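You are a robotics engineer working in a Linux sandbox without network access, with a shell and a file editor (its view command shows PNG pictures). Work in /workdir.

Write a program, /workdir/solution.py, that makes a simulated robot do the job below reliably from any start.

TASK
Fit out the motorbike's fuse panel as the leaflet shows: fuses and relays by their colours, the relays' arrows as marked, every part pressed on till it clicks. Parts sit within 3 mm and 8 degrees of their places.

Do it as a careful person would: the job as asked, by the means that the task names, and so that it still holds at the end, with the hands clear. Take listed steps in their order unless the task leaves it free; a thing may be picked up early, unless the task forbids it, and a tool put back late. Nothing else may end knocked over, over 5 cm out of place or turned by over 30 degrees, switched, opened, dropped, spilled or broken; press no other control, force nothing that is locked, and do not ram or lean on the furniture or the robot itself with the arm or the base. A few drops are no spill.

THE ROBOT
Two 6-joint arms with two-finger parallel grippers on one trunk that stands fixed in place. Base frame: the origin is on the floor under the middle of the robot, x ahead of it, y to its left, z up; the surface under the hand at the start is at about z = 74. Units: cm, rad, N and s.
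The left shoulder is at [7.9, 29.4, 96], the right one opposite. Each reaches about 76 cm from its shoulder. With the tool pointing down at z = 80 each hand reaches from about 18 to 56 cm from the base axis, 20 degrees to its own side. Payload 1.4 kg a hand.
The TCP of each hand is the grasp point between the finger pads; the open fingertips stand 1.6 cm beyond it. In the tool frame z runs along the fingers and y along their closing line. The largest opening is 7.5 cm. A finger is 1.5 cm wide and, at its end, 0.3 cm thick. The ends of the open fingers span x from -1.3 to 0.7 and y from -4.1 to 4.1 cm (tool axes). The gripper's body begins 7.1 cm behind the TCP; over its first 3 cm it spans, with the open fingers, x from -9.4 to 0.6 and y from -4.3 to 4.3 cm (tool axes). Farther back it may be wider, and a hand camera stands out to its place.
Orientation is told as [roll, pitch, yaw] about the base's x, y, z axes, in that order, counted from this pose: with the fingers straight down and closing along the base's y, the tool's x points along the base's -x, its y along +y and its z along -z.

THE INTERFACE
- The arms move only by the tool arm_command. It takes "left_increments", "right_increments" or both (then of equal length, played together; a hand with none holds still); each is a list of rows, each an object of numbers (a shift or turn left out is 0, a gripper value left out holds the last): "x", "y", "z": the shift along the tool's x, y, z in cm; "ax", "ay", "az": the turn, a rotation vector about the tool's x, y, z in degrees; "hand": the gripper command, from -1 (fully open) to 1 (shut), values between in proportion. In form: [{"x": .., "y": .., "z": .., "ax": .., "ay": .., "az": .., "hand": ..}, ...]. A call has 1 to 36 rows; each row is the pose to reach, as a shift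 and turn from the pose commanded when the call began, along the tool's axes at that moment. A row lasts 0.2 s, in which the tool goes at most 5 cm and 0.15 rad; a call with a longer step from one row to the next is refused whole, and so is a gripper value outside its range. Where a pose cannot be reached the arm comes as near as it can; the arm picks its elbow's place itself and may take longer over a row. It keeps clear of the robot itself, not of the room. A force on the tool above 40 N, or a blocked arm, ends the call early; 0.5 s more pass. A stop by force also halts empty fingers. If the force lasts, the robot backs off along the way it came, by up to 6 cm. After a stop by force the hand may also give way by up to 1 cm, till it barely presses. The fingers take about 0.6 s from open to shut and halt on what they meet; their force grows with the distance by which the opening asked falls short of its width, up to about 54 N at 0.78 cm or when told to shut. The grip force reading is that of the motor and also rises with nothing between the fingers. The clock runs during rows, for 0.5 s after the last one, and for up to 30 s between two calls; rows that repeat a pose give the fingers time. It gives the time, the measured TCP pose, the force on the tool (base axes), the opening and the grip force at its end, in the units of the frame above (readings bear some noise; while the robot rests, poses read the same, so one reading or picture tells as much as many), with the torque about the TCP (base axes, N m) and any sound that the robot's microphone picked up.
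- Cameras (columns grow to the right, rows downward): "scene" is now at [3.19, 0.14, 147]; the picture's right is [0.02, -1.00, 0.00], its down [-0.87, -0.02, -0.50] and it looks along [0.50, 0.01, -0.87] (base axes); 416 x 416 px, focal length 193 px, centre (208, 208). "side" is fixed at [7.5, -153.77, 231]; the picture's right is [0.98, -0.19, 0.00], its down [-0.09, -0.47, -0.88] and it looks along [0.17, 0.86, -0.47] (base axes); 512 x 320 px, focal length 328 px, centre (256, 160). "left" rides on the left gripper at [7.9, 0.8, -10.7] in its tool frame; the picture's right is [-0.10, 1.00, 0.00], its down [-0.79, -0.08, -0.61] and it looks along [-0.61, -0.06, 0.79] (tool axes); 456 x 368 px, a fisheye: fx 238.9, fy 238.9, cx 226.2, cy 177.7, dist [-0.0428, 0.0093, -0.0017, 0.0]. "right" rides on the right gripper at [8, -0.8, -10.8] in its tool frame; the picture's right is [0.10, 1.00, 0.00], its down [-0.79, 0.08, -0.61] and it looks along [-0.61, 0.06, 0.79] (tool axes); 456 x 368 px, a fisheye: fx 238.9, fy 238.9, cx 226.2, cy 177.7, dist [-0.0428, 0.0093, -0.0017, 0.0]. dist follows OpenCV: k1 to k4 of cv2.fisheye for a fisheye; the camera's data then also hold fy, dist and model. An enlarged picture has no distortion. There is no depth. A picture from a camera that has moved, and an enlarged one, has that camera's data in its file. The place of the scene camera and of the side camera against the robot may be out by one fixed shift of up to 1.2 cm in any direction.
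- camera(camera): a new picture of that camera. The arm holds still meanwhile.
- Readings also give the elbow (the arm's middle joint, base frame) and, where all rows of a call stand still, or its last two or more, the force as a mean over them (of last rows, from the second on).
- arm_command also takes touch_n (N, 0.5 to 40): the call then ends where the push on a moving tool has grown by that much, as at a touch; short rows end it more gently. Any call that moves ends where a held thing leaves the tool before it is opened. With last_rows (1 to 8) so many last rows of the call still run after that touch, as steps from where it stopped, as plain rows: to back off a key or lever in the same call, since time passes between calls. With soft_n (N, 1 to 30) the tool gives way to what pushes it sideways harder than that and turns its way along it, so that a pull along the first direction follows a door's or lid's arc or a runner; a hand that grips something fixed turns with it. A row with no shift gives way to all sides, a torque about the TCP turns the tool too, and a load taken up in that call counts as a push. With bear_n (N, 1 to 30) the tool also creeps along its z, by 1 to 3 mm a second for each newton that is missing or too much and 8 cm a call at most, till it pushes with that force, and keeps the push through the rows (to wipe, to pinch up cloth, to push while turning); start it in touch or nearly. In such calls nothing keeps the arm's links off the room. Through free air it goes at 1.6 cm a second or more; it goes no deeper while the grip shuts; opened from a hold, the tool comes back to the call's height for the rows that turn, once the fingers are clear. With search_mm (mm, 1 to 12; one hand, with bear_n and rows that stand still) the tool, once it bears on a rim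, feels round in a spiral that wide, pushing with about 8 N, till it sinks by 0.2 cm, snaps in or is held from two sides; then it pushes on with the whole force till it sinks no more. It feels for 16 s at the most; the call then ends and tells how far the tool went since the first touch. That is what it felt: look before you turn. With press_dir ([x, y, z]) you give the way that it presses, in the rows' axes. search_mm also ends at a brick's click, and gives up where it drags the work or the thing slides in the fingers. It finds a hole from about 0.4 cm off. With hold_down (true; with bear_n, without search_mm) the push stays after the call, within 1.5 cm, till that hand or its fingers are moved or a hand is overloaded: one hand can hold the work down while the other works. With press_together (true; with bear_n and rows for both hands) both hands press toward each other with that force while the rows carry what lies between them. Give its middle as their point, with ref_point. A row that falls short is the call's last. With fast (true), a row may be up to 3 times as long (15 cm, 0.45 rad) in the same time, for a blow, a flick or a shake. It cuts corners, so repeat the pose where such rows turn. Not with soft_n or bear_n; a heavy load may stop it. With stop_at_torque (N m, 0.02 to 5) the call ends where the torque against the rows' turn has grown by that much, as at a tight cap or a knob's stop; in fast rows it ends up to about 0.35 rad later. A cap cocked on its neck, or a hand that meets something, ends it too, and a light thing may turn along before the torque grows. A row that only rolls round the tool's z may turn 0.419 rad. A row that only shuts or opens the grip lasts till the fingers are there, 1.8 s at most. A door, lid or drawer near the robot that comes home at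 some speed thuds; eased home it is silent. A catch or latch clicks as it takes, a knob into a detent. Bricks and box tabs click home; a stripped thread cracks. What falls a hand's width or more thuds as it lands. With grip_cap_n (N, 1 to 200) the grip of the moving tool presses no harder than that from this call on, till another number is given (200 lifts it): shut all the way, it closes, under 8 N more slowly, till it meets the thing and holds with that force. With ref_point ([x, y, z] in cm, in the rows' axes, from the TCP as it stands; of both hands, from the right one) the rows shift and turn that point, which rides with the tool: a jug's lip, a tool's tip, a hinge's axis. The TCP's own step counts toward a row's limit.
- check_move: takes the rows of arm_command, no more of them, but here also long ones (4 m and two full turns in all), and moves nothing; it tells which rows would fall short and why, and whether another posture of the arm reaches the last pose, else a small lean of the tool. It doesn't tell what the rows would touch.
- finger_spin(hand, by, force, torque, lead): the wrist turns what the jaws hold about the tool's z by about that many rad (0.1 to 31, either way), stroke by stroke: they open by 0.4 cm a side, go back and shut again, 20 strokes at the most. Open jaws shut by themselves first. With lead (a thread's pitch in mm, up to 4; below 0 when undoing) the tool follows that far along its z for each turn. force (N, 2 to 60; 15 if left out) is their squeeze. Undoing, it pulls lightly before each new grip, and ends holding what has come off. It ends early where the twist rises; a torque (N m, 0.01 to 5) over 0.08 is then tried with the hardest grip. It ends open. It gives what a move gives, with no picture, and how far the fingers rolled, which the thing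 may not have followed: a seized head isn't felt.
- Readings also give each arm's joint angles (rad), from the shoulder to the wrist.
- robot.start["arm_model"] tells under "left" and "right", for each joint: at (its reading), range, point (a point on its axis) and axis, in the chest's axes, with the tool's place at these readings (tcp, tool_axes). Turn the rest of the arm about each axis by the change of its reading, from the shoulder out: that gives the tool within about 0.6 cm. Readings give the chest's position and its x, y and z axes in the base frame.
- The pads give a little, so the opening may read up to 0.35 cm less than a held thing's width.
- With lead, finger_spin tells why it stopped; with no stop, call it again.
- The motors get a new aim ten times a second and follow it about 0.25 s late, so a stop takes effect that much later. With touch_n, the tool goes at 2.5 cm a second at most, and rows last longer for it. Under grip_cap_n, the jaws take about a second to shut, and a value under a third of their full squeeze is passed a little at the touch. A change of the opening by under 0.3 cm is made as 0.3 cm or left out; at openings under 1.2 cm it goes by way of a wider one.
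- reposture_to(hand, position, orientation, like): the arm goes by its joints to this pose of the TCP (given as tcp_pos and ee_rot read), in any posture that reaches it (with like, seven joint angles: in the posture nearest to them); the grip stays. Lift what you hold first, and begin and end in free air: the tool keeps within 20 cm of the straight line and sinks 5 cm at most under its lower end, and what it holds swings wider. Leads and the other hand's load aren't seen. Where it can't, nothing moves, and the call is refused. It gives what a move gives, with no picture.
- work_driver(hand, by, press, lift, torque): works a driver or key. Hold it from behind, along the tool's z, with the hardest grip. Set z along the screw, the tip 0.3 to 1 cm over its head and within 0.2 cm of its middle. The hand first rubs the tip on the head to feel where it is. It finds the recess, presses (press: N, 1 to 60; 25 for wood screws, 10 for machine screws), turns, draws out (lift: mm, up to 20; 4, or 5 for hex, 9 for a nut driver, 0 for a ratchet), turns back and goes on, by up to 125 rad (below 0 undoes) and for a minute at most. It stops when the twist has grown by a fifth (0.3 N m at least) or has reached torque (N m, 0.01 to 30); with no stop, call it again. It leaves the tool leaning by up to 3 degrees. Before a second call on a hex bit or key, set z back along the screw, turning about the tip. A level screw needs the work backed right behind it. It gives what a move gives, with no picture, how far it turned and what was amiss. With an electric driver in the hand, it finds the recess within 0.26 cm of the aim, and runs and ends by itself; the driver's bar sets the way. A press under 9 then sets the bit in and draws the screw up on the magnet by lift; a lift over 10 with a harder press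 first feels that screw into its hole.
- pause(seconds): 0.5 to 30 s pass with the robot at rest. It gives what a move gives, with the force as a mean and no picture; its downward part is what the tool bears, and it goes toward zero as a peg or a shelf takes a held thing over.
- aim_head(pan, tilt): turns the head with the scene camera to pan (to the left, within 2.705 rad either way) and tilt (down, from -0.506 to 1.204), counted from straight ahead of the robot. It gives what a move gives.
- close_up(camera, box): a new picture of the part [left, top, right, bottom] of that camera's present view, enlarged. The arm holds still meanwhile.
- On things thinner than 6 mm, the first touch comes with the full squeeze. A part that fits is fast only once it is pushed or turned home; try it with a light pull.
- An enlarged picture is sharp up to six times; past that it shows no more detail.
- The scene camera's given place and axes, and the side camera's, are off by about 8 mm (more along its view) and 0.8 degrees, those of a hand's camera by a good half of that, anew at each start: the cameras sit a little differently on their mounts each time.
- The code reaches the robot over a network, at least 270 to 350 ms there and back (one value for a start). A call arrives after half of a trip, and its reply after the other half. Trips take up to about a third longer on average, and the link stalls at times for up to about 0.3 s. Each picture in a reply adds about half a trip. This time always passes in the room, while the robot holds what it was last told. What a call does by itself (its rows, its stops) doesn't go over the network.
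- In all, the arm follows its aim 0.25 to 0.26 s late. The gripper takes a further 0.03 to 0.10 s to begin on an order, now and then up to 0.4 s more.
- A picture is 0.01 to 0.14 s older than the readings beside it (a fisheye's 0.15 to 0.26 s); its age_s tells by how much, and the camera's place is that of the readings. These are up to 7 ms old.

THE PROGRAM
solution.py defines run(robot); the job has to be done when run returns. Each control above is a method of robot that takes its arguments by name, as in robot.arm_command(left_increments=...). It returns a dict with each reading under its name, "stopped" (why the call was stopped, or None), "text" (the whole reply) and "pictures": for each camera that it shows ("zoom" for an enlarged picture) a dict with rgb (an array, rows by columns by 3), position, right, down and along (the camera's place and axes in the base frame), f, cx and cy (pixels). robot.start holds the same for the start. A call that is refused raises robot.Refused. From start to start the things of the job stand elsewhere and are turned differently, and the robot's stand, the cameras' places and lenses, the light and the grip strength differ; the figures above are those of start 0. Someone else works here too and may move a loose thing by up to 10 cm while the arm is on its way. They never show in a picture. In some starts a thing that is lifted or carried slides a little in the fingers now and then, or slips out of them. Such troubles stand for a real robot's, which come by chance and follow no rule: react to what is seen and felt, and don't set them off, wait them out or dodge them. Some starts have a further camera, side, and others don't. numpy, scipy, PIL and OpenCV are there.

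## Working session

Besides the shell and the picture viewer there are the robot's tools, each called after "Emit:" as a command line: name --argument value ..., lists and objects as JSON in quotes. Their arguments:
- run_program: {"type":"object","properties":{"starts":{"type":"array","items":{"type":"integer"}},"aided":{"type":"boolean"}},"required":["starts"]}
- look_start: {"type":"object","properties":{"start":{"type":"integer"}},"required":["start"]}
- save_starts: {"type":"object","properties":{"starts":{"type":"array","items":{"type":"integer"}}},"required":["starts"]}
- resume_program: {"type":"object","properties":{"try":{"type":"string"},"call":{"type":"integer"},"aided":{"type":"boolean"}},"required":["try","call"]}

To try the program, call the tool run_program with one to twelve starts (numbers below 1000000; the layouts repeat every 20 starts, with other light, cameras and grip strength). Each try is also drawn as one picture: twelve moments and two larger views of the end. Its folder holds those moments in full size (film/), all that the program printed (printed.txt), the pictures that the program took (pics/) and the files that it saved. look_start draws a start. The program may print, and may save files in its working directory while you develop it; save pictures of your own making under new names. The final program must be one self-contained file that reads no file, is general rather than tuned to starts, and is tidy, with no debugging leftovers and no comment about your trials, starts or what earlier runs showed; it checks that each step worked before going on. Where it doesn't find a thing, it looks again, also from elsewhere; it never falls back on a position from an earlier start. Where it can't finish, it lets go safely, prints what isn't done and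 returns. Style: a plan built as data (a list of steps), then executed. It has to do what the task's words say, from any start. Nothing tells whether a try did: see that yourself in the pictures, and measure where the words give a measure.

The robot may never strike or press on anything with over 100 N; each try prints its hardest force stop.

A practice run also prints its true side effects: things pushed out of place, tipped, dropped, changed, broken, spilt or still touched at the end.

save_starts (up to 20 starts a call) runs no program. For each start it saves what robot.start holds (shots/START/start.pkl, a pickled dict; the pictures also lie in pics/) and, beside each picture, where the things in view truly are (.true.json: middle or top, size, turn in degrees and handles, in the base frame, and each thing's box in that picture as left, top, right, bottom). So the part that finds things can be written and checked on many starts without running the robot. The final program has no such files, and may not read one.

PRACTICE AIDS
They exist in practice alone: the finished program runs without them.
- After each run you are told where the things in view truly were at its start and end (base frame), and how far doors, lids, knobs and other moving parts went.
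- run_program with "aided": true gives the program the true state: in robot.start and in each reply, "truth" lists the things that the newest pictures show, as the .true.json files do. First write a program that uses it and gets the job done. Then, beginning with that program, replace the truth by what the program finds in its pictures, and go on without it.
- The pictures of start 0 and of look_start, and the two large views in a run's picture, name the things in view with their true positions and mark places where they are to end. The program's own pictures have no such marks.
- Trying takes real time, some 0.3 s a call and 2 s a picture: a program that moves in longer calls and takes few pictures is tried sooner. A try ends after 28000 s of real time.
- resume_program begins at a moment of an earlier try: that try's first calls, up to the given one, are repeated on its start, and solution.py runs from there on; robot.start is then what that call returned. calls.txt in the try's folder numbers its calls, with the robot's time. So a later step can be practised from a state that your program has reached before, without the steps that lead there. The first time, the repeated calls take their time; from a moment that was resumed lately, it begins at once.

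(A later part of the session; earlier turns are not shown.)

```bash
cd /workdir; ls; cat > truth.py <<'E'
import json,glob
def truth(s):
    T={}
    for f in glob.glob(f'/workdir/shots/{s}/pics/*.true.json'):
        for t in json.load(open(f))['things']: T[t['name']]=t
    return T
E
python3 -c "
from truth import *
names=['yellow blade fuse','red blade fuse','blue blade fuse','green blade fuse','white relay','blue relay','flasher can','red ignition unit','clear fuse lid','fuse stand','relay stand','flasher stand']
al=set()
for s in range(20):
    T=truth(s); al|=set(T)
    o=T['fuse stand']['centre']
    print(s,o[:2],' | '.join('%s %.0f,%.0f,%.1f y%d t%d'%(n[:3]+n.split()[-1][:2],*T[n]['centre'],T[n]['yaw'],T[n]['tilt']) if n in T else n+' -' for n in names))
print(al)
"
```

```text
pics
shots
start0
0 [36.5, 12.0] yelfu 31,11,74.3 y90 t90 | redfu 31,30,74.3 y-55 t90 | blufu 40,-4,74.3 y-1 t90 | grefu 29,3,74.3 y-67 t90 | whire 47,26,75.4 y-44 t90 | blure 41,26,75.4 y138 t90 | flaca 61,12,75.5 y-102 t90 | redun 32,-9,75.2 y-152 t90 | cleli 35,-20,75.2 y49 t0 | fusst 36,12,75.0 y-90 t0 | relst 49,20,75.2 y-108 t0 | flast 51,-18,75.2 y-90 t0
1 [26.5, 27.0] yelfu 27,41,74.3 y-26 t90 | redfu 21,29,74.3 y-8 t90 | blufu 33,24,74.6 y172 t114 | grefu 28,7,74.3 y90 t90 | whire 50,34,75.4 y-70 t90 | blure 42,38,75.4 y25 t90 | flaca 52,-3,75.5 y-108 t90 | redun 24,-5,75.2 y99 t90 | cleli 23,9,75.2 y-73 t0 | fusst 26,27,75.0 y-90 t0 | relst 41,34,75.2 y-88 t0 | flast 36,-4,75.2 y-88 t0
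2 [31.5, 22.0] yelfu 31,37,74.3 y144 t90 | redfu 38,27,74.3 y3 t90 | blufu 32,8,74.3 y77 t90 | grefu 35,15,74.3 y-146 t90 | whire 58,31,75.4 y131 t90 | blure 41,35,75.4 y33 t90 | flaca 54,4,77.0 y94 t101 | redun 24,16,75.2 y-103 t90 | cleli 31,-9,75.2 y-6 t0 | fusst 32,22,75.0 y-90 t0 | relst 49,27,75.2 y-90 t0 | flast 46,-8,75.2 y-90 t0
3 [31.5, 22.0] yelfu 37,39,74.3 y106 t90 | redfu 29,38,74.3 y-104 t90 | blufu 26,28,74.3 y59 t90 | grefu 37,14,74.3 y159 t90 | whire 56,27,75.4 y43 t90 | blure 43,36,75.4 y164 t90 | flaca 24,5,75.5 y75 t90 | redun 32,5,75.2 y-111 t90 | cleli 31,-7,75.2 y55 t0 | fusst 32,22,75.0 y-90 t0 | relst 43,31,75.2 y-101 t0 | flast 46,-8,75.2 y-90 t0
4 [31.5, 27.0] yelfu 42,43,74.3 y-90 t90 | redfu 26,28,74.3 y-79 t90 | blufu 42,39,74.3 y-68 t90 | grefu 38,21,75.1 y128 t90 | whire 55,38,75.4 y-136 t90 | blure 48,40,75.4 y-165 t90 | flaca 29,2,75.5 y-60 t90 | redun 37,14,75.3 y-92 t93 | cleli 28,11,75.2 y102 t0 | fusst 32,27,75.0 y-90 t0 | relst 47,33,75.2 y-88 t0 | flast 46,-2,75.2 y-90 t0
5 [36.5, 12.0] yelfu 33,24,74.3 y80 t90 | redfu 39,30,74.3 y-170 t90 | blufu 31,8,74.3 y-59 t90 | grefu 30,15,74.3 y175 t90 | whire 58,12,76.2 y90 t93 | blure 42,22,75.4 y36 t90 | flaca 59,-15,75.5 y3 t90 | redun 40,-11,75.2 y-117 t90 | cleli 35,-3,75.2 y-15 t0 | fusst 36,12,75.0 y-90 t0 | relst 51,17,75.2 y-89 t0 | flast 51,-19,75.2 y-85 t0
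6 [41.5, 7.0] yelfu 36,16,74.3 y-73 t90 | redfu 35,6,74.3 y104 t90 | blufu 46,7,74.3 y-35 t90 | grefu 47,0,74.9 y146 t180 | whire 56,19,75.4 y-177 t90 | blure 53,9,75.8 y93 t90 | flaca 42,-4,75.5 y123 t90 | redun 66,-21,75.2 y14 t90 | cleli 42,-23,75.2 y-32 t0 | fusst 42,7,75.0 y-90 t0 | relst 56,14,75.2 y-89 t0 | flast 56,-25,75.2 y-87 t0
7 [31.5, 17.0] yelfu 32,32,74.3 y-69 t90 | redfu 26,26,74.3 y-148 t90 | blufu 26,21,74.3 y15 t90 | grefu 28,4,74.3 y45 t90 | whire 53,25,75.4 y61 t90 | blure 42,32,75.4 y5 t90 | flaca 30,-14,75.5 y109 t90 | redun 40,-8,76.5 y-179 t41 | cleli 30,-5,75.2 y-37 t0 | fusst 32,17,75.0 y-90 t0 | relst 44,22,75.2 y-92 t0 | flast 46,-13,75.2 y-89 t0
8 [41.5, 22.0] yelfu 46,37,74.3 y-159 t90 | redfu 39,34,74.3 y-149 t90 | blufu 46,16,74.3 y-108 t90 | grefu 36,16,74.3 y51 t90 | whire 52,34,75.4 y57 t90 | blure 51,23,76.1 y90 t90 | flaca 67,-10,75.5 y91 t90 | redun 36,7,75.2 y44 t90 | cleli 39,-6,75.2 y-133 t0 | fusst 42,22,75.0 y-90 t0 | relst 58,28,75.2 y-88 t0 | flast 56,-8,75.2 y-90 t0
9 [36.5, 22.0] yelfu 40,38,74.3 y-70 t90 | redfu 41,28,74.3 y86 t90 | blufu 32,24,74.3 y10 t90 | grefu 40,19,74.3 y18 t90 | whire 57,32,75.4 y30 t90 | blure 50,37,75.4 y122 t90 | flaca 30,-5,75.5 y-77 t90 | redun 44,-2,76.7 y-170 t36 | cleli 37,8,75.2 y-161 t0 | fusst 36,22,75.0 y-90 t0 | relst 52,27,75.2 y-91 t0 | flast 51,-8,75.2 y-89 t0
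10 [36.5, 12.0] yelfu 41,29,74.3 y162 t90 | red blade fuse - | blufu 31,20,74.3 y109 t90 | grefu 31,-3,74.3 y168 t90 | whire 61,15,75.4 y149 t90 | blure 42,17,75.4 y-77 t90 | flaca 59,-7,77.1 y-92 t90 | redun 49,-23,75.2 y-179 t90 | cleli 36,-16,75.2 y-18 t0 | fusst 36,12,75.0 y-90 t0 | relst 51,18,75.2 y-90 t0 | flast 51,-18,75.2 y-90 t0
11 [36.5, 17.0] yelfu 41,28,74.3 y-26 t90 | redfu 42,16,74.7 y180 t90 | blufu 42,-5,74.3 y-160 t90 | grefu 40,3,74.3 y-49 t90 | whire 61,29,75.4 y-18 t90 | blure 46,31,75.4 y150 t90 | flaca 64,3,75.5 y5 t90 | redun 41,-14,75.2 y-72 t90 | cleli 33,-4,75.2 y92 t0 | fusst 36,17,75.0 y-90 t0 | relst 51,24,75.2 y-90 t0 | flast 51,-12,75.2 y-98 t0
12 [36.5, 17.0] yelfu 42,29,74.3 y33 t90 | redfu 44,34,74.3 y-146 t90 | blufu 30,16,74.3 y-67 t90 | grefu 32,2,74.3 y99 t90 | whire 53,22,77.4 y-94 t0 | blure 49,30,75.4 y-95 t90 | flaca 67,4,75.5 y-156 t90 | redun 44,-18,75.2 y-2 t90 | cleli 34,-14,75.2 y-177 t0 | fusst 36,17,75.0 y-90 t0 | relst 49,23,75.2 y-94 t0 | flast 51,-12,75.2 y-90 t0
13 [36.5, 22.0] yelfu 40,42,74.3 y172 t90 | redfu 39,37,74.3 y48 t90 | blufu 42,21,74.3 y144 t90 | grefu 38,10,74.3 y-171 t90 | whire 49,38,75.4 y165 t90 | blure 48,30,77.4 y86 t0 | flaca 57,-5,75.5 y-56 t90 | redun 46,-3,76.4 y-147 t0 | cleli 36,-4,75.2 y-78 t0 | fusst 36,22,75.0 y-90 t0 | relay stand - | flast 49,-10,75.2 y-94 t0
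14 [36.5, 17.0] yelfu 36,29,74.3 y-118 t90 | redfu 42,20,74.3 y-166 t90 | blufu 31,20,74.3 y-155 t90 | grefu 31,-0,74.3 y123 t90 | whire 62,27,75.4 y159 t90 | blure 46,31,75.4 y21 t90 | flaca 33,5,75.5 y-7 t90 | redun 47,-9,76.7 y102 t35 | cleli 37,-8,75.2 y-93 t0 | fusst 36,17,75.0 y-90 t0 | relst 50,26,75.2 y-97 t0 | flast 54,-14,75.2 y-88 t0
15 [31.5, 12.0] yelfu 38,27,74.3 y-166 t90 | redfu 42,14,74.3 y-173 t90 | blufu 25,14,74.3 y-77 t90 | grefu 24,0,74.3 y-107 t90 | whire 60,12,76.0 y-14 t108 | blure 51,23,75.4 y-25 t90 | flaca 49,-14,75.5 y79 t90 | redun 34,-8,75.2 y128 t90 | cleli 26,-9,75.2 y-79 t0 | fusst 32,12,75.0 y-90 t0 | relst 52,18,75.2 y-110 t0 | flast 42,-17,75.2 y-105 t0
16 [41.5, 17.0] yelfu 46,19,74.3 y75 t90 | redfu 48,32,74.3 y-97 t90 | blufu 47,11,74.3 y5 t90 | grefu 36,13,74.3 y124 t90 | whire 60,29,75.4 y-12 t90 | blure 54,30,75.4 y-141 t90 | flaca 60,-18,76.3 y-164 t180 | redun 44,-16,75.2 y-165 t90 | cleli 39,2,75.2 y-54 t0 | fusst 42,17,75.0 y-90 t0 | relst 56,24,75.2 y-90 t0 | flast 56,-13,75.2 y-88 t0
17 [36.5, 17.0] yelfu 40,29,74.3 y-121 t90 | redfu 43,35,74.3 y-97 t90 | blufu 42,18,74.3 y-89 t90 | grefu 38,6,74.3 y-112 t90 | whire 55,19,75.8 y90 t90 | blure 50,32,75.4 y-24 t90 | flaca 39,-0,75.5 y124 t90 | redun 32,-2,75.2 y-91 t90 | cleli 37,-13,75.2 y-41 t0 | fusst 36,17,75.0 y-90 t0 | relay stand - | flast 51,-12,75.2 y-90 t0
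18 [26.5, 17.0] yelfu 30,27,74.3 y-5 t90 | redfu 30,19,74.3 y87 t90 | blufu 33,13,75.1 y178 t90 | grefu 29,6,74.3 y-97 t90 | whire 52,25,75.4 y-114 t90 | blure 46,18,76.0 y90 t98 | flaca 31,1,75.5 y153 t90 | redun 23,-2,75.2 y-57 t90 | cleli 24,-14,75.2 y176 t0 | fusst 26,17,75.0 y-90 t0 | relst 41,24,75.2 y-90 t0 | flast 41,-12,75.2 y-90 t0
19 [41.5, 7.0] yelfu 42,21,74.3 y7 t90 | redfu 37,22,74.3 y9 t90 | blufu 42,4,76.3 y-90 t0 | grefu 32,8,74.3 y135 t90 | whire 61,18,75.4 y-8 t90 | blure 49,22,75.4 y51 t90 | flaca 63,-29,75.5 y141 t90 | redun 44,-25,75.2 y48 t90 | cleli 40,-14,75.2 y-17 t0 | fusst 42,7,75.0 y-90 t0 | relst 54,14,75.2 y-100 t0 | flast 56,-22,75.2 y-90 t0
{'blue relay', 'red ignition unit', 'black carburettor top', 'fuse stand', 'relay stand', 'red blade fuse', 'orange blade fuse', 'float chamber lid', 'brass float', 'yellow blade fuse', 'green blade fuse', 'carburettor parts board', 'clear fuse lid', 'flasher can', 'flasher stand', 'white relay', 'blue blade fuse'}
```

```bash
cd /workdir; cat > solution.py <<'E'
import numpy as np
def run(robot):
    r = robot.aim_head(pan=0.0, tilt=0.8)
    print(r['text'])
    rows=[{"y": 4.0*(i+1), "z": -1.0*(i+1)} for i in range(6)]
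    rows2=[{"y": -4.0*(i+1), "z": -1.0*(i+1)} for i in range(6)]
    r = robot.arm_command(left_increments=rows, right_increments=rows2)
    print(r['text'], r['pictures'].keys())
    r = robot.camera(camera='scene')
    print(r['text'])
    r = robot.close_up(camera='scene', box=[150,130,260,240])
    print(r['text'], {k:(v if k!='rgb' else v.shape) for k,v in r['pictures']['zoom'].items()})
    r = robot.close_up(camera='scene', box=[150,180,290,320])
    r = robot.close_up(camera='scene', box=[170,210,250,290])
    r = robot.close_up(camera='right', box=[170,130,300,260])
    print(r['text'], {k:(v if k!='rgb' else v.shape) for k,v in r['pictures']['zoom'].items()})
E
```

```text
(no output)
```

Emit:
run_program --starts '[0]' --aided true

```text
start 0: the program ran to its end; ended at 5 s after 7 calls; force stops 0; side effects: none; picture: runs/002_start0/film.png
truly, at the start (base frame, cm): yellow blade fuse middle [31.0, 10.9, 74.3], turned 90.0 degrees; red blade fuse middle [30.7, 29.9, 74.3], turned -55.0 degrees; blue blade fuse middle [39.7, -4.4, 74.3], turned -1.0 degrees; green blade fuse middle [28.9, 3.0, 74.3], turned -67.0 degrees; white relay middle [46.9, 26.0, 75.4], turned -44.0 degrees; blue relay middle [41.2, 25.5, 75.4], turned 138.0 degrees; flasher can middle [61.2, 11.9, 75.5], turned -102.0 degrees; red ignition unit middle [31.6, -8.6, 75.2], turned -152.0 degrees; clear fuse lid middle [34.6, -19.5, 75.2], turned 49.0 degrees; orange blade fuse middle [36.5, 12.0, 76.3], turned -90.0 degrees; fuse stand middle [36.5, 12.0, 75.0], turned -90.0 degrees; relay stand middle [48.9, 19.6, 75.2], turned -108.0 degrees; float chamber lid middle [58.7, 36.2, 77.2], turned -90.0 degrees; flasher stand middle [51.0, -17.5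, 75.2], turned -90.0 degrees; brass float middle [65.2, 31.5, 77.8], turned -90.0 degrees; carburettor parts board middle [65.5, 36.5, 77.0], turned -90.0 degrees
truly, at the end (base frame, cm): yellow blade fuse middle [31.0, 10.9, 74.3], turned 90.0 degrees; red blade fuse middle [30.7, 29.9, 74.3], turned -55.0 degrees; blue blade fuse middle [39.7, -4.4, 74.3], turned -1.0 degrees; green blade fuse middle [28.9, 3.0, 74.3], turned -67.0 degrees; white relay middle [46.9, 26.0, 75.4], turned -44.0 degrees; blue relay middle [41.2, 25.5, 75.4], turned 138.0 degrees; flasher can middle [61.2, 11.9, 75.5], turned -102.0 degrees; red ignition unit middle [31.6, -8.6, 75.2], turned -152.0 degrees; clear fuse lid middle [34.6, -19.5, 75.2], turned 49.0 degrees; orange blade fuse middle [36.5, 12.0, 76.3], turned -90.0 degrees; fuse stand middle [36.5, 12.0, 75.0], turned -90.0 degrees; relay stand middle [48.9, 19.6, 75.2], turned -108.0 degrees; float chamber lid middle [58.7, 36.2, 77.2], turned -90.0 degrees; flasher stand middle [51.0, -17.5, 75.2], turned -90.0 degrees; brass float middle [65.2, 31.5, 77.8], turned -90.0 degrees; black carburettor top middle [64.0, 41.5, 77.2], turned -90.0 degrees
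t: 1.4
left_tcp_pos: [34.37, 19.67, 97.3]
left_ee_rot: [0.003, -0.005, -0.005]
left_contact_force: [0.8, -0.8, 0.8]
left_wrist_torque: [0.01, -0.01, -0.01]
left_gripper_width: 7.5
left_gripper_force: 0.0
left_joint angles: [0.309, 0.271, 0.0, 1.545, 1.323, 1.576, 0.302]
left_elbow: [14.59, 27.3, 121.42]
right_tcp_pos: [26.27, -7.95, 102.13]
right_ee_rot: [0.002, -0.006, 0.005]
right_contact_force: [-0.3, 0.4, -0.5]
right_wrist_torque: [0.02, 0.03, -0.01]
right_gripper_width: 7.5
right_gripper_force: 0.0
right_joint angles: [0.731, 0.236, 0.0, 1.395, 1.506, 1.574, 0.726]
right_elbow: [12.1, -24.5, 121.7]
chest position: [0.01, -0.0, 96.01]
chest axes: [[1.0, 0.0, 0.0], [0.0, 1.0, 0.0], [0.0, 0.0, 1.0]]
head pan, tilt: [0.002, 0.801]
t: 2.6
left_tcp_pos: [34.38, 27.74, 99.29]
left_ee_rot: [0.009, -0.005, -0.002]
left_contact_force: [-2.1, -0.1, -1.4]
left_wrist_torque: [-0.03, -0.05, 0.03]
left_gripper_width: 7.5
left_gripper_force: 0.1
left_joint angles: [0.073, 0.213, 0.0, 1.538, 1.386, 1.58, 0.072]
left_elbow: [13.52, 29.4, 121.81]
right_tcp_pos: [26.42, -13.77, 103.43]
right_ee_rot: [0.0, -0.009, 0.0]
right_contact_force: [1.5, 1.4, 0.2]
right_wrist_torque: [-0.03, -0.03, -0.03]
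right_gripper_width: 7.5
right_gripper_force: 0.1
right_joint angles: [0.581, 0.105, 0.0, 1.497, 1.531, 1.576, 0.583]
right_elbow: [10.01, -27.41, 122.32]
right hand out of reach, approached as far as the arm can: row 2 (row 2: joint 4 at its end (1 is at the shoulder); short by 2.1 cm and 0.0 rad)
left joints allow a turn about the tool's z of: [2.269, -2.094]
right joints allow a turn about the tool's z of: [1.396, -2.793]
chest position: [0.01, -0.0, 96.01]
chest axes: [[1.0, 0.0, 0.0], [0.0, 1.0, 0.0], [0.0, 0.0, 1.0]]
head pan, tilt: [0.002, 0.799] dict_keys([])
taken
3.78 times; it has an f, cx and cy of its own {'position': array([5.0300e+00, 1.0000e-02, 1.4917e+02]), 'right': array([ 0.0011, -1.    ,  0.    ]), 'down': array([-0.7175, -0.0008, -0.6966]), 'along': array([ 6.966e-01,  7.000e-04, -7.175e-01]), 'f': 730.1, 'cx': 219.3, 'cy': 295.0, 'age_s': 0.027, 'rgb': (416, 416, 3)}
3.24 times; it has an f, cx and cy of its own {'position': array([ 18.35, -14.59, 114.19]), 'right': array([-9.630e-02,  9.953e-01,  4.000e-04]), 'down': array([0.7812, 0.0754, 0.6197]), 'along': array([ 0.6168,  0.0599, -0.7848]), 'f': 774.7, 'cx': 195.2, 'cy': 164.0, 'age_s': 0.201, 'rgb': (456, 456, 3)}
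```

```bash
cd /workdir; ls -R runs | head -60; cat runs/002_start0/calls.txt
```

```text
runs:
002_start0

runs/002_start0:
calls.txt
film
film.png
pics
printed.txt
solution.py

runs/002_start0/film:
00_0s.png
01_0s.png
02_0s.png
03_3s.png
04_3s.png
05_3s.png
06_3s.png
07_3s.png
08_3s.png
09_5s.png
10_5s.png
11_5s.png

runs/002_start0/pics:
000_left.json
000_left.png
000_right.json
000_right.png
000_scene.json
000_scene.png
000_side.json
000_side.png
003_scene.json
003_scene.png
004_zoom.json
004_zoom.png
005_zoom.json
005_zoom.png
006_zoom.json
006_zoom.png
007_zoom.json
007_zoom.png
1 1.4 s aim_head
2 2.6 s arm_command
3 3.0 s camera
4 3.5 s close_up
5 4.0 s close_up
6 4.5 s close_up
7 5.0 s close_up
```

View /workdir/runs/002_start0/film.png

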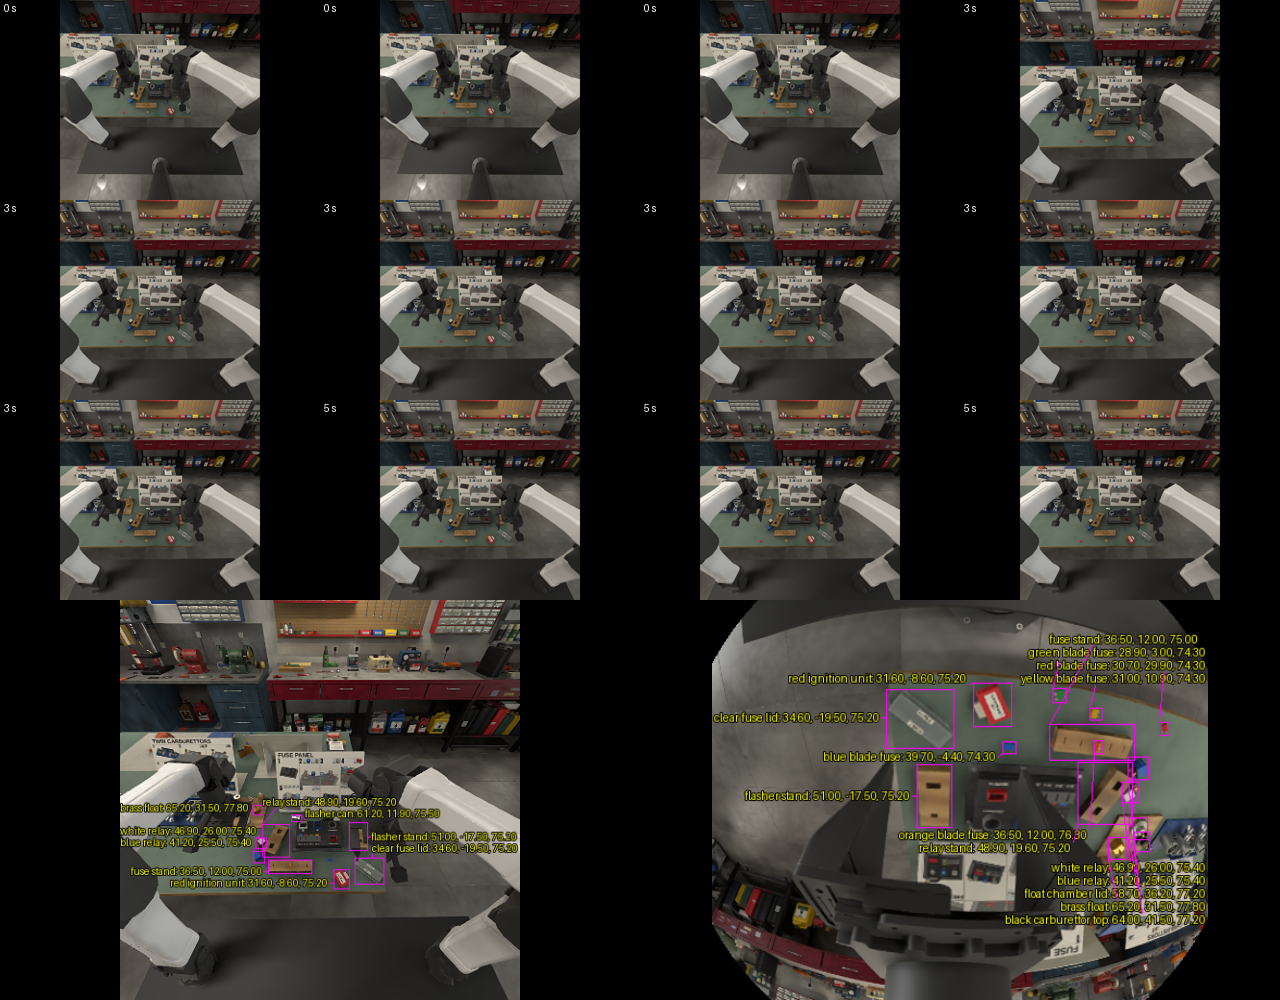

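```bash
cd /workdir; cat > mont.py <<'E'
import sys,cv2,numpy as np
def mont(files,out,cols=2,scale=2):
    ims=[cv2.imread(f) if isinstance(f,str) else f for f in files]
    ims=[cv2.resize(i,None,fx=scale,fy=scale,interpolation=cv2.INTER_CUBIC) for i in ims]
    h=max(i.shape[0] for i in ims); w=max(i.shape[1] for i in ims)
    rows=(len(ims)+cols-1)//cols
    M=np.zeros((rows*h,cols*w,3),np.uint8)
    for k,i in enumerate(ims):
        r,c=divmod(k,cols); M[r*h:r*h+i.shape[0],c*w:c*w+i.shape[1]]=i
        if isinstance(files[k],str): cv2.putText(M,'/'.join(files[k].split('/')[-3::2])[-28:],(c*w+2,r*h+12),0,0.45,(0,255,255),1)
    cv2.imwrite(out,M)
if __name__=='__main__':
    mont(sys.argv[4:],sys.argv[1],int(sys.argv[2]),float(sys.argv[3]))
E
python3 mont.py /tmp/m.png 2 1.7 runs/002_start0/pics/00[4-7]_zoom.png
```

```text
(no output)
```

View /tmp/m.png

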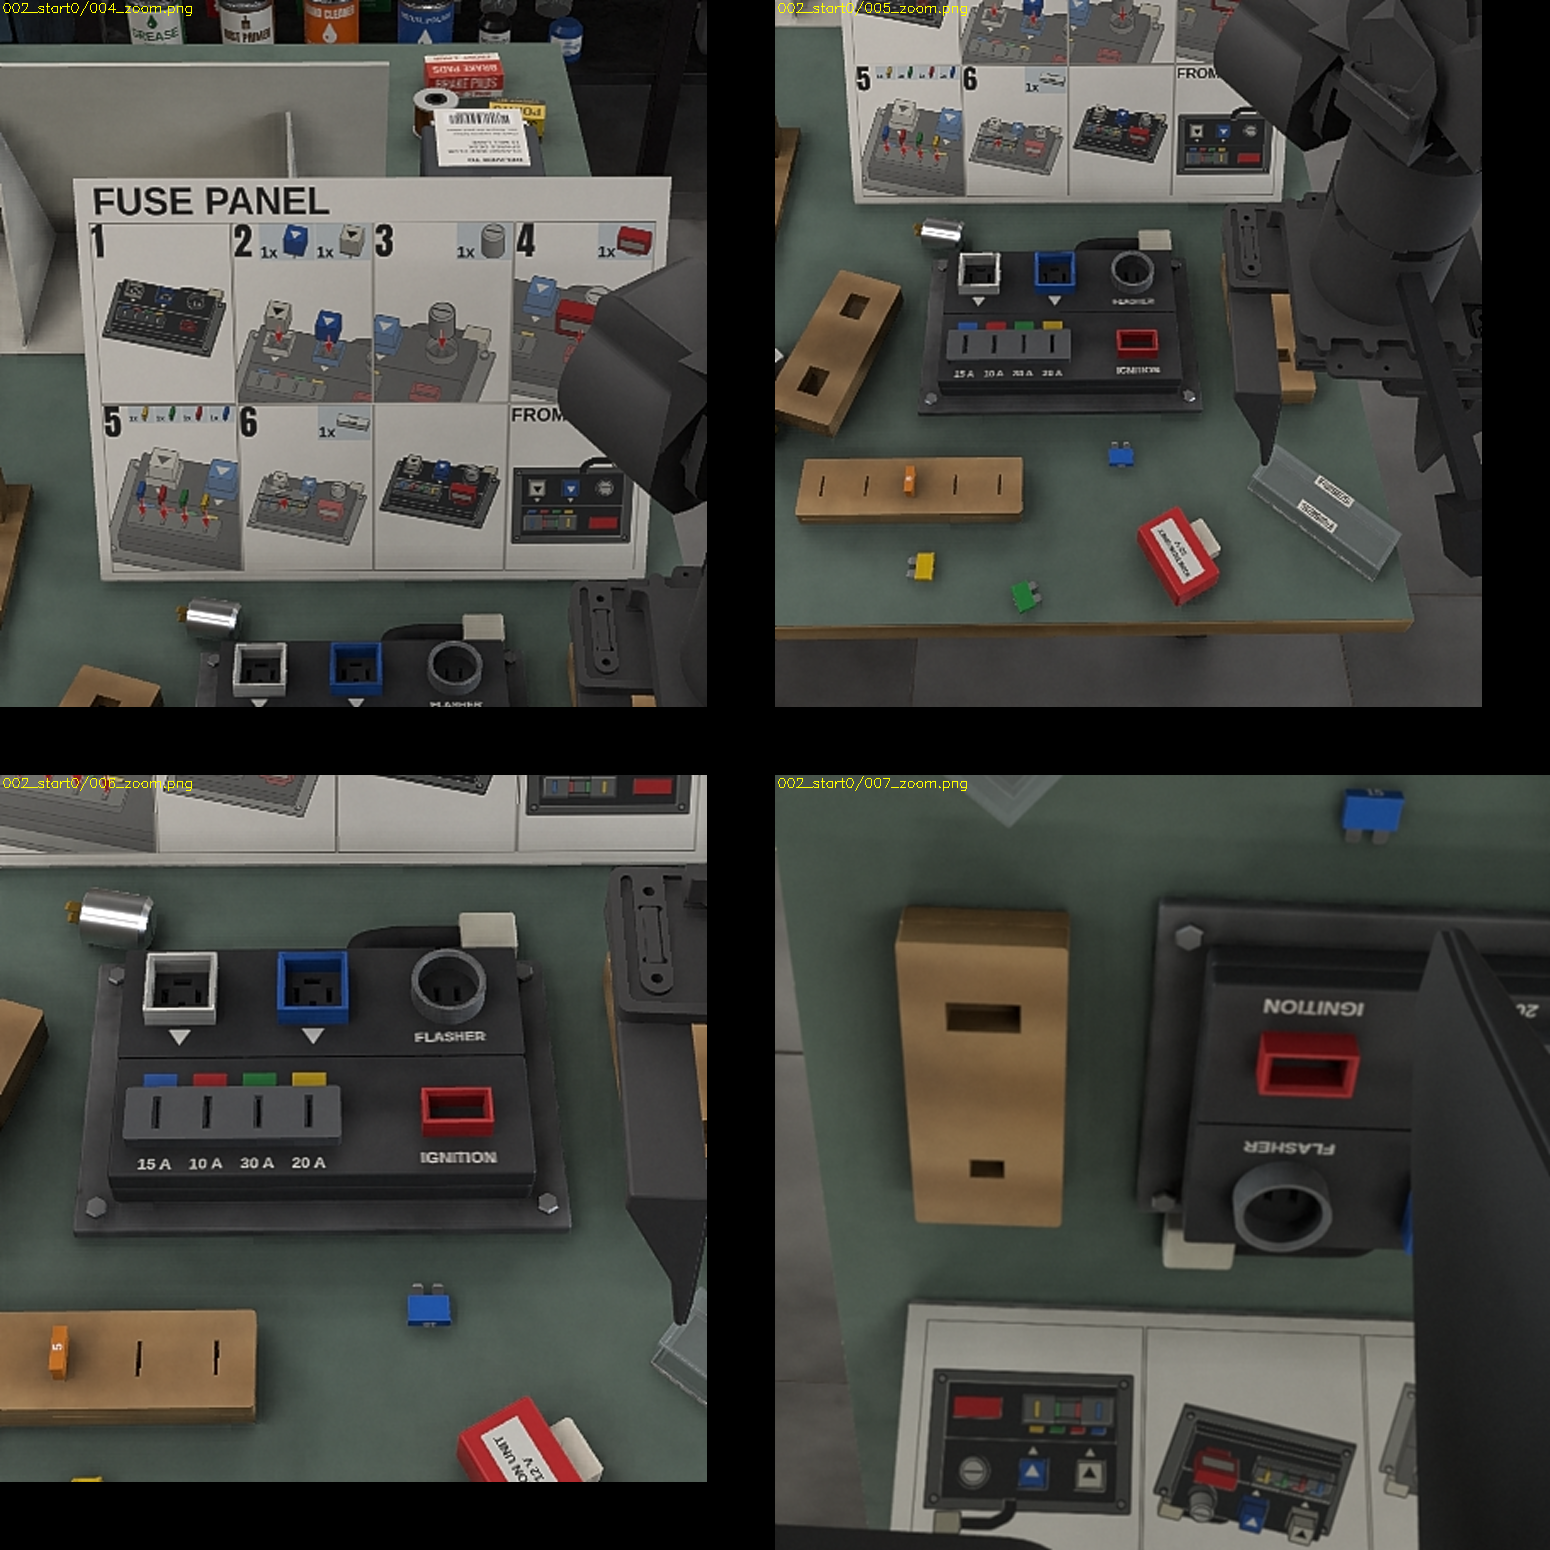

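```bash
cd /workdir
cat > kin.py <<'E'
import numpy as np
from scipy.spatial.transform import Rotation as Rot
def rv(v): return Rot.from_rotvec(np.asarray(v,float)).as_matrix()
def vr(R): return Rot.from_matrix(R).as_rotvec()
def pose(R=None,p=(0,0,0)):
    T=np.eye(4)
    if R is not None: T[:3,:3]=R
    T[:3,3]=p
    return T
def inv(T):
    return pose(T[:3,:3].T,-T[:3,:3].T@T[:3,3])
DOWN=np.diag([-1.,1.,-1.])
def read_pose(r,h):
    return pose(Rot.from_euler('xyz',r[h+'_ee_rot']).as_matrix()@DOWN,r[h+'_tcp_pos'])
J=[0,1,3,4,5,6]
class Arm:
    def __init__(s,start,h):
        m=start['arm_model'][h]; s.h=h; s.sg=1 if h=='left' else -1
        s.chest=np.array(start['chest position'])
        s.at=np.array(m['at'])[J]; s.lim=np.array(m['range'])[J]
        s.pt=np.array(m['point'])[J]+s.chest; s.ax=np.array(m['axis'])[J]
        s.ax/=np.linalg.norm(s.ax,axis=1)[:,None]
        s.T0=pose(Rot.from_matrix(np.array(m['tool_axes']).T).as_matrix(),np.array(m['tcp'])+s.chest)
    def fk(s,q,full=False):
        T=np.eye(4); P=[];A=[]
        for i in range(6):
            P.append(T[:3,:3]@s.pt[i]+T[:3,3]);A.append(T[:3,:3]@s.ax[i])
            R=rv(s.ax[i]*(q[i]-s.at[i])); T=T@pose(R,s.pt[i]-R@s.pt[i])
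        T=T@s.T0
        return (T,np.array(P),np.array(A)) if full else T
    def ik(s,T):
        T=np.asarray(T); R=T[...,:3,:3]; p=T[...,:3,3]
        W=p-R@np.array([4.35,0,16.67])-s.pt[0]*[1,1,0]-[0,0,s.chest[2]]
        az=np.arctan2(W[...,1],W[...,0]); r=np.hypot(W[...,0],W[...,1])-2.0
        e=np.stack([np.cos(az),np.sin(az),0*az],-1); n=np.stack([-np.sin(az),np.cos(az),0*az],-1)
        z=R[...,:,2]; ze=(z*e).sum(-1); zn=(z*n).sum(-1)
        phi=np.arctan2(ze,z[...,2])%(2*np.pi)
        q5=np.pi/2+s.sg*np.arcsin(np.clip(zn,-1,1))
        a5=-np.cos(phi)[...,None]*e+np.sin(phi)[...,None]*np.array([0,0,1.])
        q6=s.sg*np.arctan2(-(a5*R[...,:,1]).sum(-1)*-1,-(a5*R[...,:,0]).sum(-1))*-1
        u=r-7.38*np.sin(phi); v=W[...,2]-7.38*np.cos(phi)
        L1,L2=26.4,25.224
        c=(u*u+v*v-L1*L1-L2*L2)/(2*L1*L2)
        b=np.arccos(np.clip(c,-1,1))
        q2=np.arctan2(u,v)-np.arctan2(L2*np.sin(b),L1+L2*np.cos(b))
        q3=b+0.2402
        q=np.stack([-s.sg*az,q2,q3,phi-q2-q3,q5,q6],-1)
        margin=np.minimum(np.minimum(q-s.lim[:,0],s.lim[:,1]-q).min(-1),b-0.2)
        return q,margin
E
python3 -c "
from kin import *
import pickle
for st in (0,5,11):
  d=pickle.load(open(f'shots/{st}/start.pkl','rb'))
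  for h in ('left','right'):
    a=Arm(d,h); q=np.array(d[h+'_joint angles'])[J]
    print(d['chest position'],np.round((inv(a.fk(q))@read_pose(d,h))[:3,3],3), np.round(a.ik(read_pose(d,h))[0]-q,4))
    rng=np.random.default_rng(0)
    for k in range(2):
        q=np.array([0.3,0.5,1.3,0.8,1.57,0])+rng.uniform(-.6,.6,6)
        print('    ',np.round(a.ik(a.fk(q))[0]-q,4))
"
```

```text
[0.01, -0.0, 96.01] [-0.019 -0.005 -0.021] [ 0.     -0.0024  0.0014 -0.0003 -0.0009  0.    ]
     [ 0.0011 -0.0021  0.0057 -0.0037  0.001  -0.0004]
     [-0.0004 -0.0018  0.0018 -0.0001  0.0001 -0.0003]
[0.01, -0.0, 96.01] [ 0.034 -0.     0.012] [ 0.0013 -0.0034  0.0038 -0.0016 -0.0007  0.0013]
     [ 0.0012 -0.0016  0.004  -0.0027  0.0011 -0.0006]
     [-0.0001 -0.0016  0.0011  0.0002  0.     -0.0002]
[-0.01, 0.01, 96.01] [ 0.014 -0.039  0.041] [ 0.001  -0.0023  0.0036 -0.0016 -0.0015  0.002 ]
     [ 0.001  -0.0022  0.006  -0.0039  0.0009 -0.0004]
     [-0.0004 -0.002   0.0019 -0.0001  0.0001 -0.0004]
[-0.01, 0.01, 96.01] [ 0.032  0.014 -0.013] [ 0.0009 -0.0021  0.0016  0.0005 -0.0017 -0.001 ]
     [ 0.0011 -0.0022  0.0057 -0.0037  0.0009 -0.0003]
     [-0.0004 -0.0019  0.0017 -0.0001  0.0001 -0.0004]
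[-0.02, -0.01, 96.0] [-0.012 -0.01  -0.01 ] [ 0.0009 -0.0022  0.0013 -0.0002  0.0006  0.0009]
     [ 0.0011 -0.0023  0.0054 -0.0033  0.0009 -0.0005]
     [-0.0001 -0.0015  0.0011  0.0003 -0.     -0.0003]
[-0.02, -0.01, 96.0] [0.004 0.024 0.007] [ 0.0007 -0.0015  0.0018 -0.0005 -0.0013  0.0017]
     [ 0.0011 -0.0021  0.0058 -0.0038  0.0009 -0.0004]
     [-0.0002 -0.0018  0.0016  0.      0.     -0.0003]
```

```bash
cd /workdir; cat > mv.py <<'E'
from kin import *
def tool(yaw=0,tilt=0,azim=0):
    """fingers down, turned by yaw; then leaning by tilt so that they point toward azimuth azim (deg)"""
    a=np.radians(azim)
    return rv(np.radians(tilt)*np.array([np.sin(a),-np.cos(a),0]))@rv([0,0,np.radians(yaw)])@DOWN
def row(T0,T,hand=None):
    D=inv(T0)@T; a=np.degrees(vr(D[:3,:3]))
    r=dict(zip(('x','y','z','ax','ay','az'),map(float,[*D[:3,3],*a])))
    if hand is not None: r['hand']=hand
    return r
class Bot:
    def __init__(s,robot):
        s.r=robot; s.last=robot.start
        s.arm={h:Arm(robot.start,h) for h in('left','right')}
    def T(s,h): return read_pose(s.last,h)
    def q(s,h): return np.array(s.last[h+'_joint angles'])[J]
    def cmd(s,**k):
        s.last=s.r.arm_command(**k); return s.last
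    def jmove(s,h,T,hand=None):
        a=s.arm[h]; q1,m=a.ik(T)
        if m<0: print('unreachable',h,q1,m); return False
        q0=a.ik(s.T(h))[0]
        P=[a.fk(q0+(q1-q0)*t) for t in np.linspace(0,1,21)]
        n=max(max(np.linalg.norm((inv(A)@B)[:3,3])/4.0,np.linalg.norm(vr((inv(A)@B)[:3,:3]))/0.13) for A,B in zip(P,P[1:]))*20
        n=int(np.ceil(n))+1
        P=[a.fk(q0+(q1-q0)*t) for t in np.linspace(0,1,n+1)]
        for i in range(0,n,34):
            s.cmd(**{h+'_increments':[row(P[i],B,hand) for B in P[i+1:i+35]]})
        return True
    def lmove(s,h,T,hand=None,step=3.0,hold=0,**k):
        D=inv(s.T(h))@T; w=vr(D[:3,:3])
        n=int(np.ceil(max(np.linalg.norm(D[:3,3])/step,np.linalg.norm(w)/0.12,1)))
        rows=[row(np.eye(4),pose(rv(w*t),D[:3,3]*t),hand) for t in np.arange(1,n+1)/n]
        return s.cmd(**{h+'_increments':rows+rows[-1:]*hold},**k)
E
cat > solution.py <<'E'
import sys,os,time; sys.path.insert(0,'/workdir')
from mv import *
def run(robot):
    b=Bot(robot)
    for h,sg in(('left',1),('right',-1)):
        T=pose(tool(yaw=sg*50),[24,sg*56,100])
        b.jmove(h,T)
        print(h,np.round(b.T(h)[:3,3],2),b.last[h+'_ee_rot'])
    robot.aim_head(pan=0.08,tilt=1.0)
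    robot.camera(camera='scene')
    robot.close_up(camera='scene',box=[128,128,288,288])
    robot.close_up(camera='scene',box=[168,158,258,248])
E
```

```text
(no output)
```

Emit:
run_program --starts '[1,6,8,12]'

```text
start 1: the program ran to its end; ended at 10 s after 6 calls; force stops 0; side effects: none; picture: runs/003_start1/film.png
truly, at the start (base frame, cm): yellow blade fuse middle [27.3, 40.6, 74.3], turned -26.0 degrees; red blade fuse middle [21.4, 28.6, 74.3], turned -8.0 degrees; blue blade fuse middle [32.6, 24.4, 74.6], turned 172.0 degrees; green blade fuse middle [28.3, 7.1, 74.3], turned 90.0 degrees; white relay middle [49.5, 34.0, 75.4], turned -70.0 degrees; blue relay middle [42.0, 38.5, 75.4], turned 25.0 degrees; flasher can middle [51.8, -3.3, 75.5], turned -108.0 degrees; red ignition unit middle [24.4, -4.6, 75.2], turned 99.0 degrees; clear fuse lid middle [22.6, 8.9, 75.2], turned -73.0 degrees; orange blade fuse middle [26.5, 27.0, 76.3], turned -90.0 degrees; flasher stand middle [36.1, -4.3, 75.2], turned -88.0 degrees; fuse stand middle [26.5, 27.0, 75.0], turned -90.0 degrees; relay stand middle [40.9, 33.7, 75.2], turned -88.0 degrees; float chamber lid middle [48.7, 51.2, 77.2], turned -90.0 degrees; brass float middle [55.2, 46.5, 77.8], turned -90.0 degrees; carburettor parts board middle [55.5, 51.5, 77.0], turned -90.0 degrees
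truly, at the end (base frame, cm): yellow blade fuse middle [27.3, 40.6, 74.3], turned -26.0 degrees; red blade fuse middle [21.4, 28.6, 74.3], turned -8.0 degrees; blue blade fuse middle [32.6, 24.4, 74.6], turned 172.0 degrees; green blade fuse middle [28.3, 7.1, 74.3], turned 90.0 degrees; white relay middle [49.5, 34.0, 75.4], turned -70.0 degrees; blue relay middle [42.0, 38.5, 75.4], turned 25.0 degrees; flasher can middle [51.8, -3.3, 75.5], turned -108.0 degrees; red ignition unit middle [24.4, -4.6, 75.2], turned 99.0 degrees; clear fuse lid middle [22.6, 8.9, 75.2], turned -73.0 degrees; float chamber lid middle [48.7, 51.2, 77.2], turned -90.0 degrees; orange blade fuse middle [26.5, 27.0, 76.3], turned -90.0 degrees; relay stand middle [40.9, 33.7, 75.2], turned -88.0 degrees; black carburettor top middle [54.0, 56.5, 77.2], turned -90.0 degrees; fuse stand middle [26.5, 27.0, 75.0], turned -90.0 degrees; brass float middle [55.2, 46.5, 77.8], turned -90.0 degrees; carburettor parts board middle [55.5, 51.5, 77.0], turned -90.0 degrees
left [ 23.92  55.97 100.03] [0.002, -0.007, 0.869]
right [ 23.98 -55.84  99.94] [-0.004, 0.003, -0.878]

start 6: the program ran to its end; ended at 9 s after 6 calls; force stops 0; side effects: none; picture: runs/003_start6/film.png
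truly, at the start (base frame, cm): yellow blade fuse middle [35.9, 16.5, 74.3], turned -73.0 degrees; red blade fuse middle [35.4, 5.6, 74.3], turned 104.0 degrees; blue blade fuse middle [46.0, 6.8, 74.3], turned -35.0 degrees; green blade fuse middle [47.2, 0.0, 74.9], turned 146.0 degrees; white relay middle [56.2, 18.6, 75.4], turned -177.0 degrees; blue relay middle [52.7, 8.7, 75.8], turned 93.0 degrees; flasher can middle [42.4, -3.9, 75.5], turned 123.0 degrees; red ignition unit middle [65.9, -20.9, 75.2], turned 14.0 degrees; clear fuse lid middle [41.6, -23.2, 75.2], turned -32.0 degrees; orange blade fuse middle [41.5, 7.0, 76.3], turned -90.0 degrees; fuse stand middle [41.5, 7.0, 75.0], turned -90.0 degrees; flasher stand middle [56.2, -24.7, 75.2], turned -87.0 degrees; relay stand middle [56.4, 14.1, 75.2], turned -89.0 degrees
truly, at the end (base frame, cm): yellow blade fuse middle [35.9, 16.5, 74.3], turned -73.0 degrees; red blade fuse middle [35.4, 5.6, 74.3], turned 104.0 degrees; blue blade fuse middle [46.0, 6.8, 74.3], turned -35.0 degrees; green blade fuse middle [47.2, 0.0, 74.9], turned 146.0 degrees; white relay middle [56.2, 18.6, 75.4], turned -177.0 degrees; blue relay middle [52.7, 8.7, 75.8], turned 93.0 degrees; flasher can middle [42.4, -3.9, 75.5], turned 123.0 degrees; red ignition unit middle [65.9, -20.9, 75.2], turned 14.0 degrees; clear fuse lid middle [41.6, -23.2, 75.2], turned -32.0 degrees
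left [ 23.9   56.   100.06] [0.001, 0.002, 0.866]
right [ 24.23 -55.84 100.22] [-0.004, -0.009, -0.874]

start 8: the program ran to its end; ended at 11 s after 6 calls; force stops 0; side effects: none; picture: runs/003_start8/film.png
truly, at the start (base frame, cm): yellow blade fuse middle [45.5, 37.4, 74.3], turned -159.0 degrees; red blade fuse middle [39.3, 33.7, 74.3], turned -149.0 degrees; blue blade fuse middle [46.5, 16.4, 74.3], turned -108.0 degrees; green blade fuse middle [36.2, 16.1, 74.3], turned 51.0 degrees; white relay middle [51.8, 34.5, 75.4], turned 57.0 degrees; blue relay middle [51.2, 22.9, 76.1], turned 90.0 degrees; flasher can middle [67.4, -9.7, 75.5], turned 91.0 degrees; red ignition unit middle [35.7, 6.6, 75.2], turned 44.0 degrees; clear fuse lid middle [38.7, -5.8, 75.2], turned -133.0 degrees; orange blade fuse middle [41.5, 22.0, 76.3], turned -90.0 degrees; fuse stand middle [41.5, 22.0, 75.0], turned -90.0 degrees; relay stand middle [57.9, 27.7, 75.2], turned -88.0 degrees; flasher stand middle [56.0, -7.5, 75.2], turned -90.0 degrees; float chamber lid middle [63.7, 46.2, 77.2], turned -90.0 degrees
truly, at the end (base frame, cm): yellow blade fuse middle [45.5, 37.4, 74.3], turned -159.0 degrees; red blade fuse middle [39.3, 33.7, 74.3], turned -149.0 degrees; blue blade fuse middle [46.5, 16.4, 74.3], turned -108.0 degrees; green blade fuse middle [36.2, 16.1, 74.3], turned 51.0 degrees; white relay middle [51.8, 34.5, 75.4], turned 57.0 degrees; blue relay middle [51.2, 22.9, 76.1], turned 90.0 degrees; flasher can middle [67.4, -9.7, 75.5], turned 91.0 degrees; red ignition unit middle [35.7, 6.6, 75.2], turned 44.0 degrees; clear fuse lid middle [38.7, -5.8, 75.2], turned -133.0 degrees; orange blade fuse middle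 [41.5, 22.0, 76.3], turned -90.0 degrees
left [23.99 56.12 99.98] [0.002, -0.008, 0.876]
right [ 24.03 -56.01  99.87] [-0.005, 0.0, -0.873]

start 12: the program ran to its end; ended at 10 s after 6 calls; force stops 0; side effects: none; picture: runs/003_start12/film.png
truly, at the start (base frame, cm): yellow blade fuse middle [41.9, 29.1, 74.3], turned 33.0 degrees; red blade fuse middle [43.7, 34.1, 74.3], turned -146.0 degrees; blue blade fuse middle [30.3, 16.1, 74.3], turned -67.0 degrees; green blade fuse middle [32.0, 2.1, 74.3], turned 99.0 degrees; white relay middle [52.6, 22.5, 77.4], turned -94.0 degrees; blue relay middle [49.2, 30.4, 75.4], turned -95.0 degrees; flasher can middle [67.1, 4.2, 75.5], turned -156.0 degrees; red ignition unit middle [44.4, -18.3, 75.2], turned -2.0 degrees; clear fuse lid middle [34.1, -13.8, 75.2], turned -177.0 degrees; orange blade fuse middle [36.5, 17.0, 76.3], turned -90.0 degrees; fuse stand middle [36.5, 17.0, 75.0], turned -90.0 degrees; flasher stand middle [51.0, -12.5, 75.2], turned -90.0 degrees; relay stand middle [48.8, 22.8, 75.2], turned -94.0 degrees; float chamber lid middle [58.7, 41.2, 77.2], turned -90.0 degrees; brass float middle [65.2, 36.5, 77.8], turned -90.0 degrees
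truly, at the end (base frame, cm): yellow blade fuse middle [41.9, 29.1, 74.3], turned 33.0 degrees; red blade fuse middle [43.7, 34.1, 74.3], turned -146.0 degrees; blue blade fuse middle [30.3, 16.1, 74.3], turned -67.0 degrees; green blade fuse middle [32.0, 2.1, 74.3], turned 99.0 degrees; white relay middle [52.6, 22.5, 77.4], turned -94.0 degrees; blue relay middle [49.2, 30.4, 75.4], turned -95.0 degrees; flasher can middle [67.1, 4.2, 75.5], turned -156.0 degrees; red ignition unit middle [44.4, -18.3, 75.2], turned -2.0 degrees; clear fuse lid middle [34.1, -13.8, 75.2], turned -177.0 degrees
left [ 24.12  55.77 100.08] [0.002, -0.005, 0.879]
right [ 24.14 -56.17  99.77] [-0.002, -0.002, -0.871]
```

```bash
cd /workdir; python3 mont.py /tmp/m.png 2 1.8 runs/003_start*/pics/005_zoom.png
```

```text
[ WARN:0@0.009] global loadsave.cpp:275 findDecoder imread_('runs/003_start*/pics/005_zoom.png'): can't open/read file: check file path/integrity
Traceback (most recent call last):
  File "/workdir/mont.py", line 13, in <module>
    mont(sys.argv[4:],sys.argv[1],int(sys.argv[2]),float(sys.argv[3]))
    ~~~~^^^^^^^^^^^^^^^^^^^^^^^^^^^^^^^^^^^^^^^^^^^^^^^^^^^^^^^^^^^^^^
  File "/workdir/mont.py", line 4, in mont
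    ims=[cv2.resize(i,None,fx=scale,fy=scale,interpolation=cv2.INTER_CUBIC) for i in ims]
         ~~~~~~~~~~^^^^^^^^^^^^^^^^^^^^^^^^^^^^^^^^^^^^^^^^^^^^^^^^^^^^^^^^
cv2.error: OpenCV(4.12.0) /io/opencv/modules/imgproc/src/resize.cpp:4208: error: (-215:Assertion failed) !ssize.empty() in function 'resize'
```

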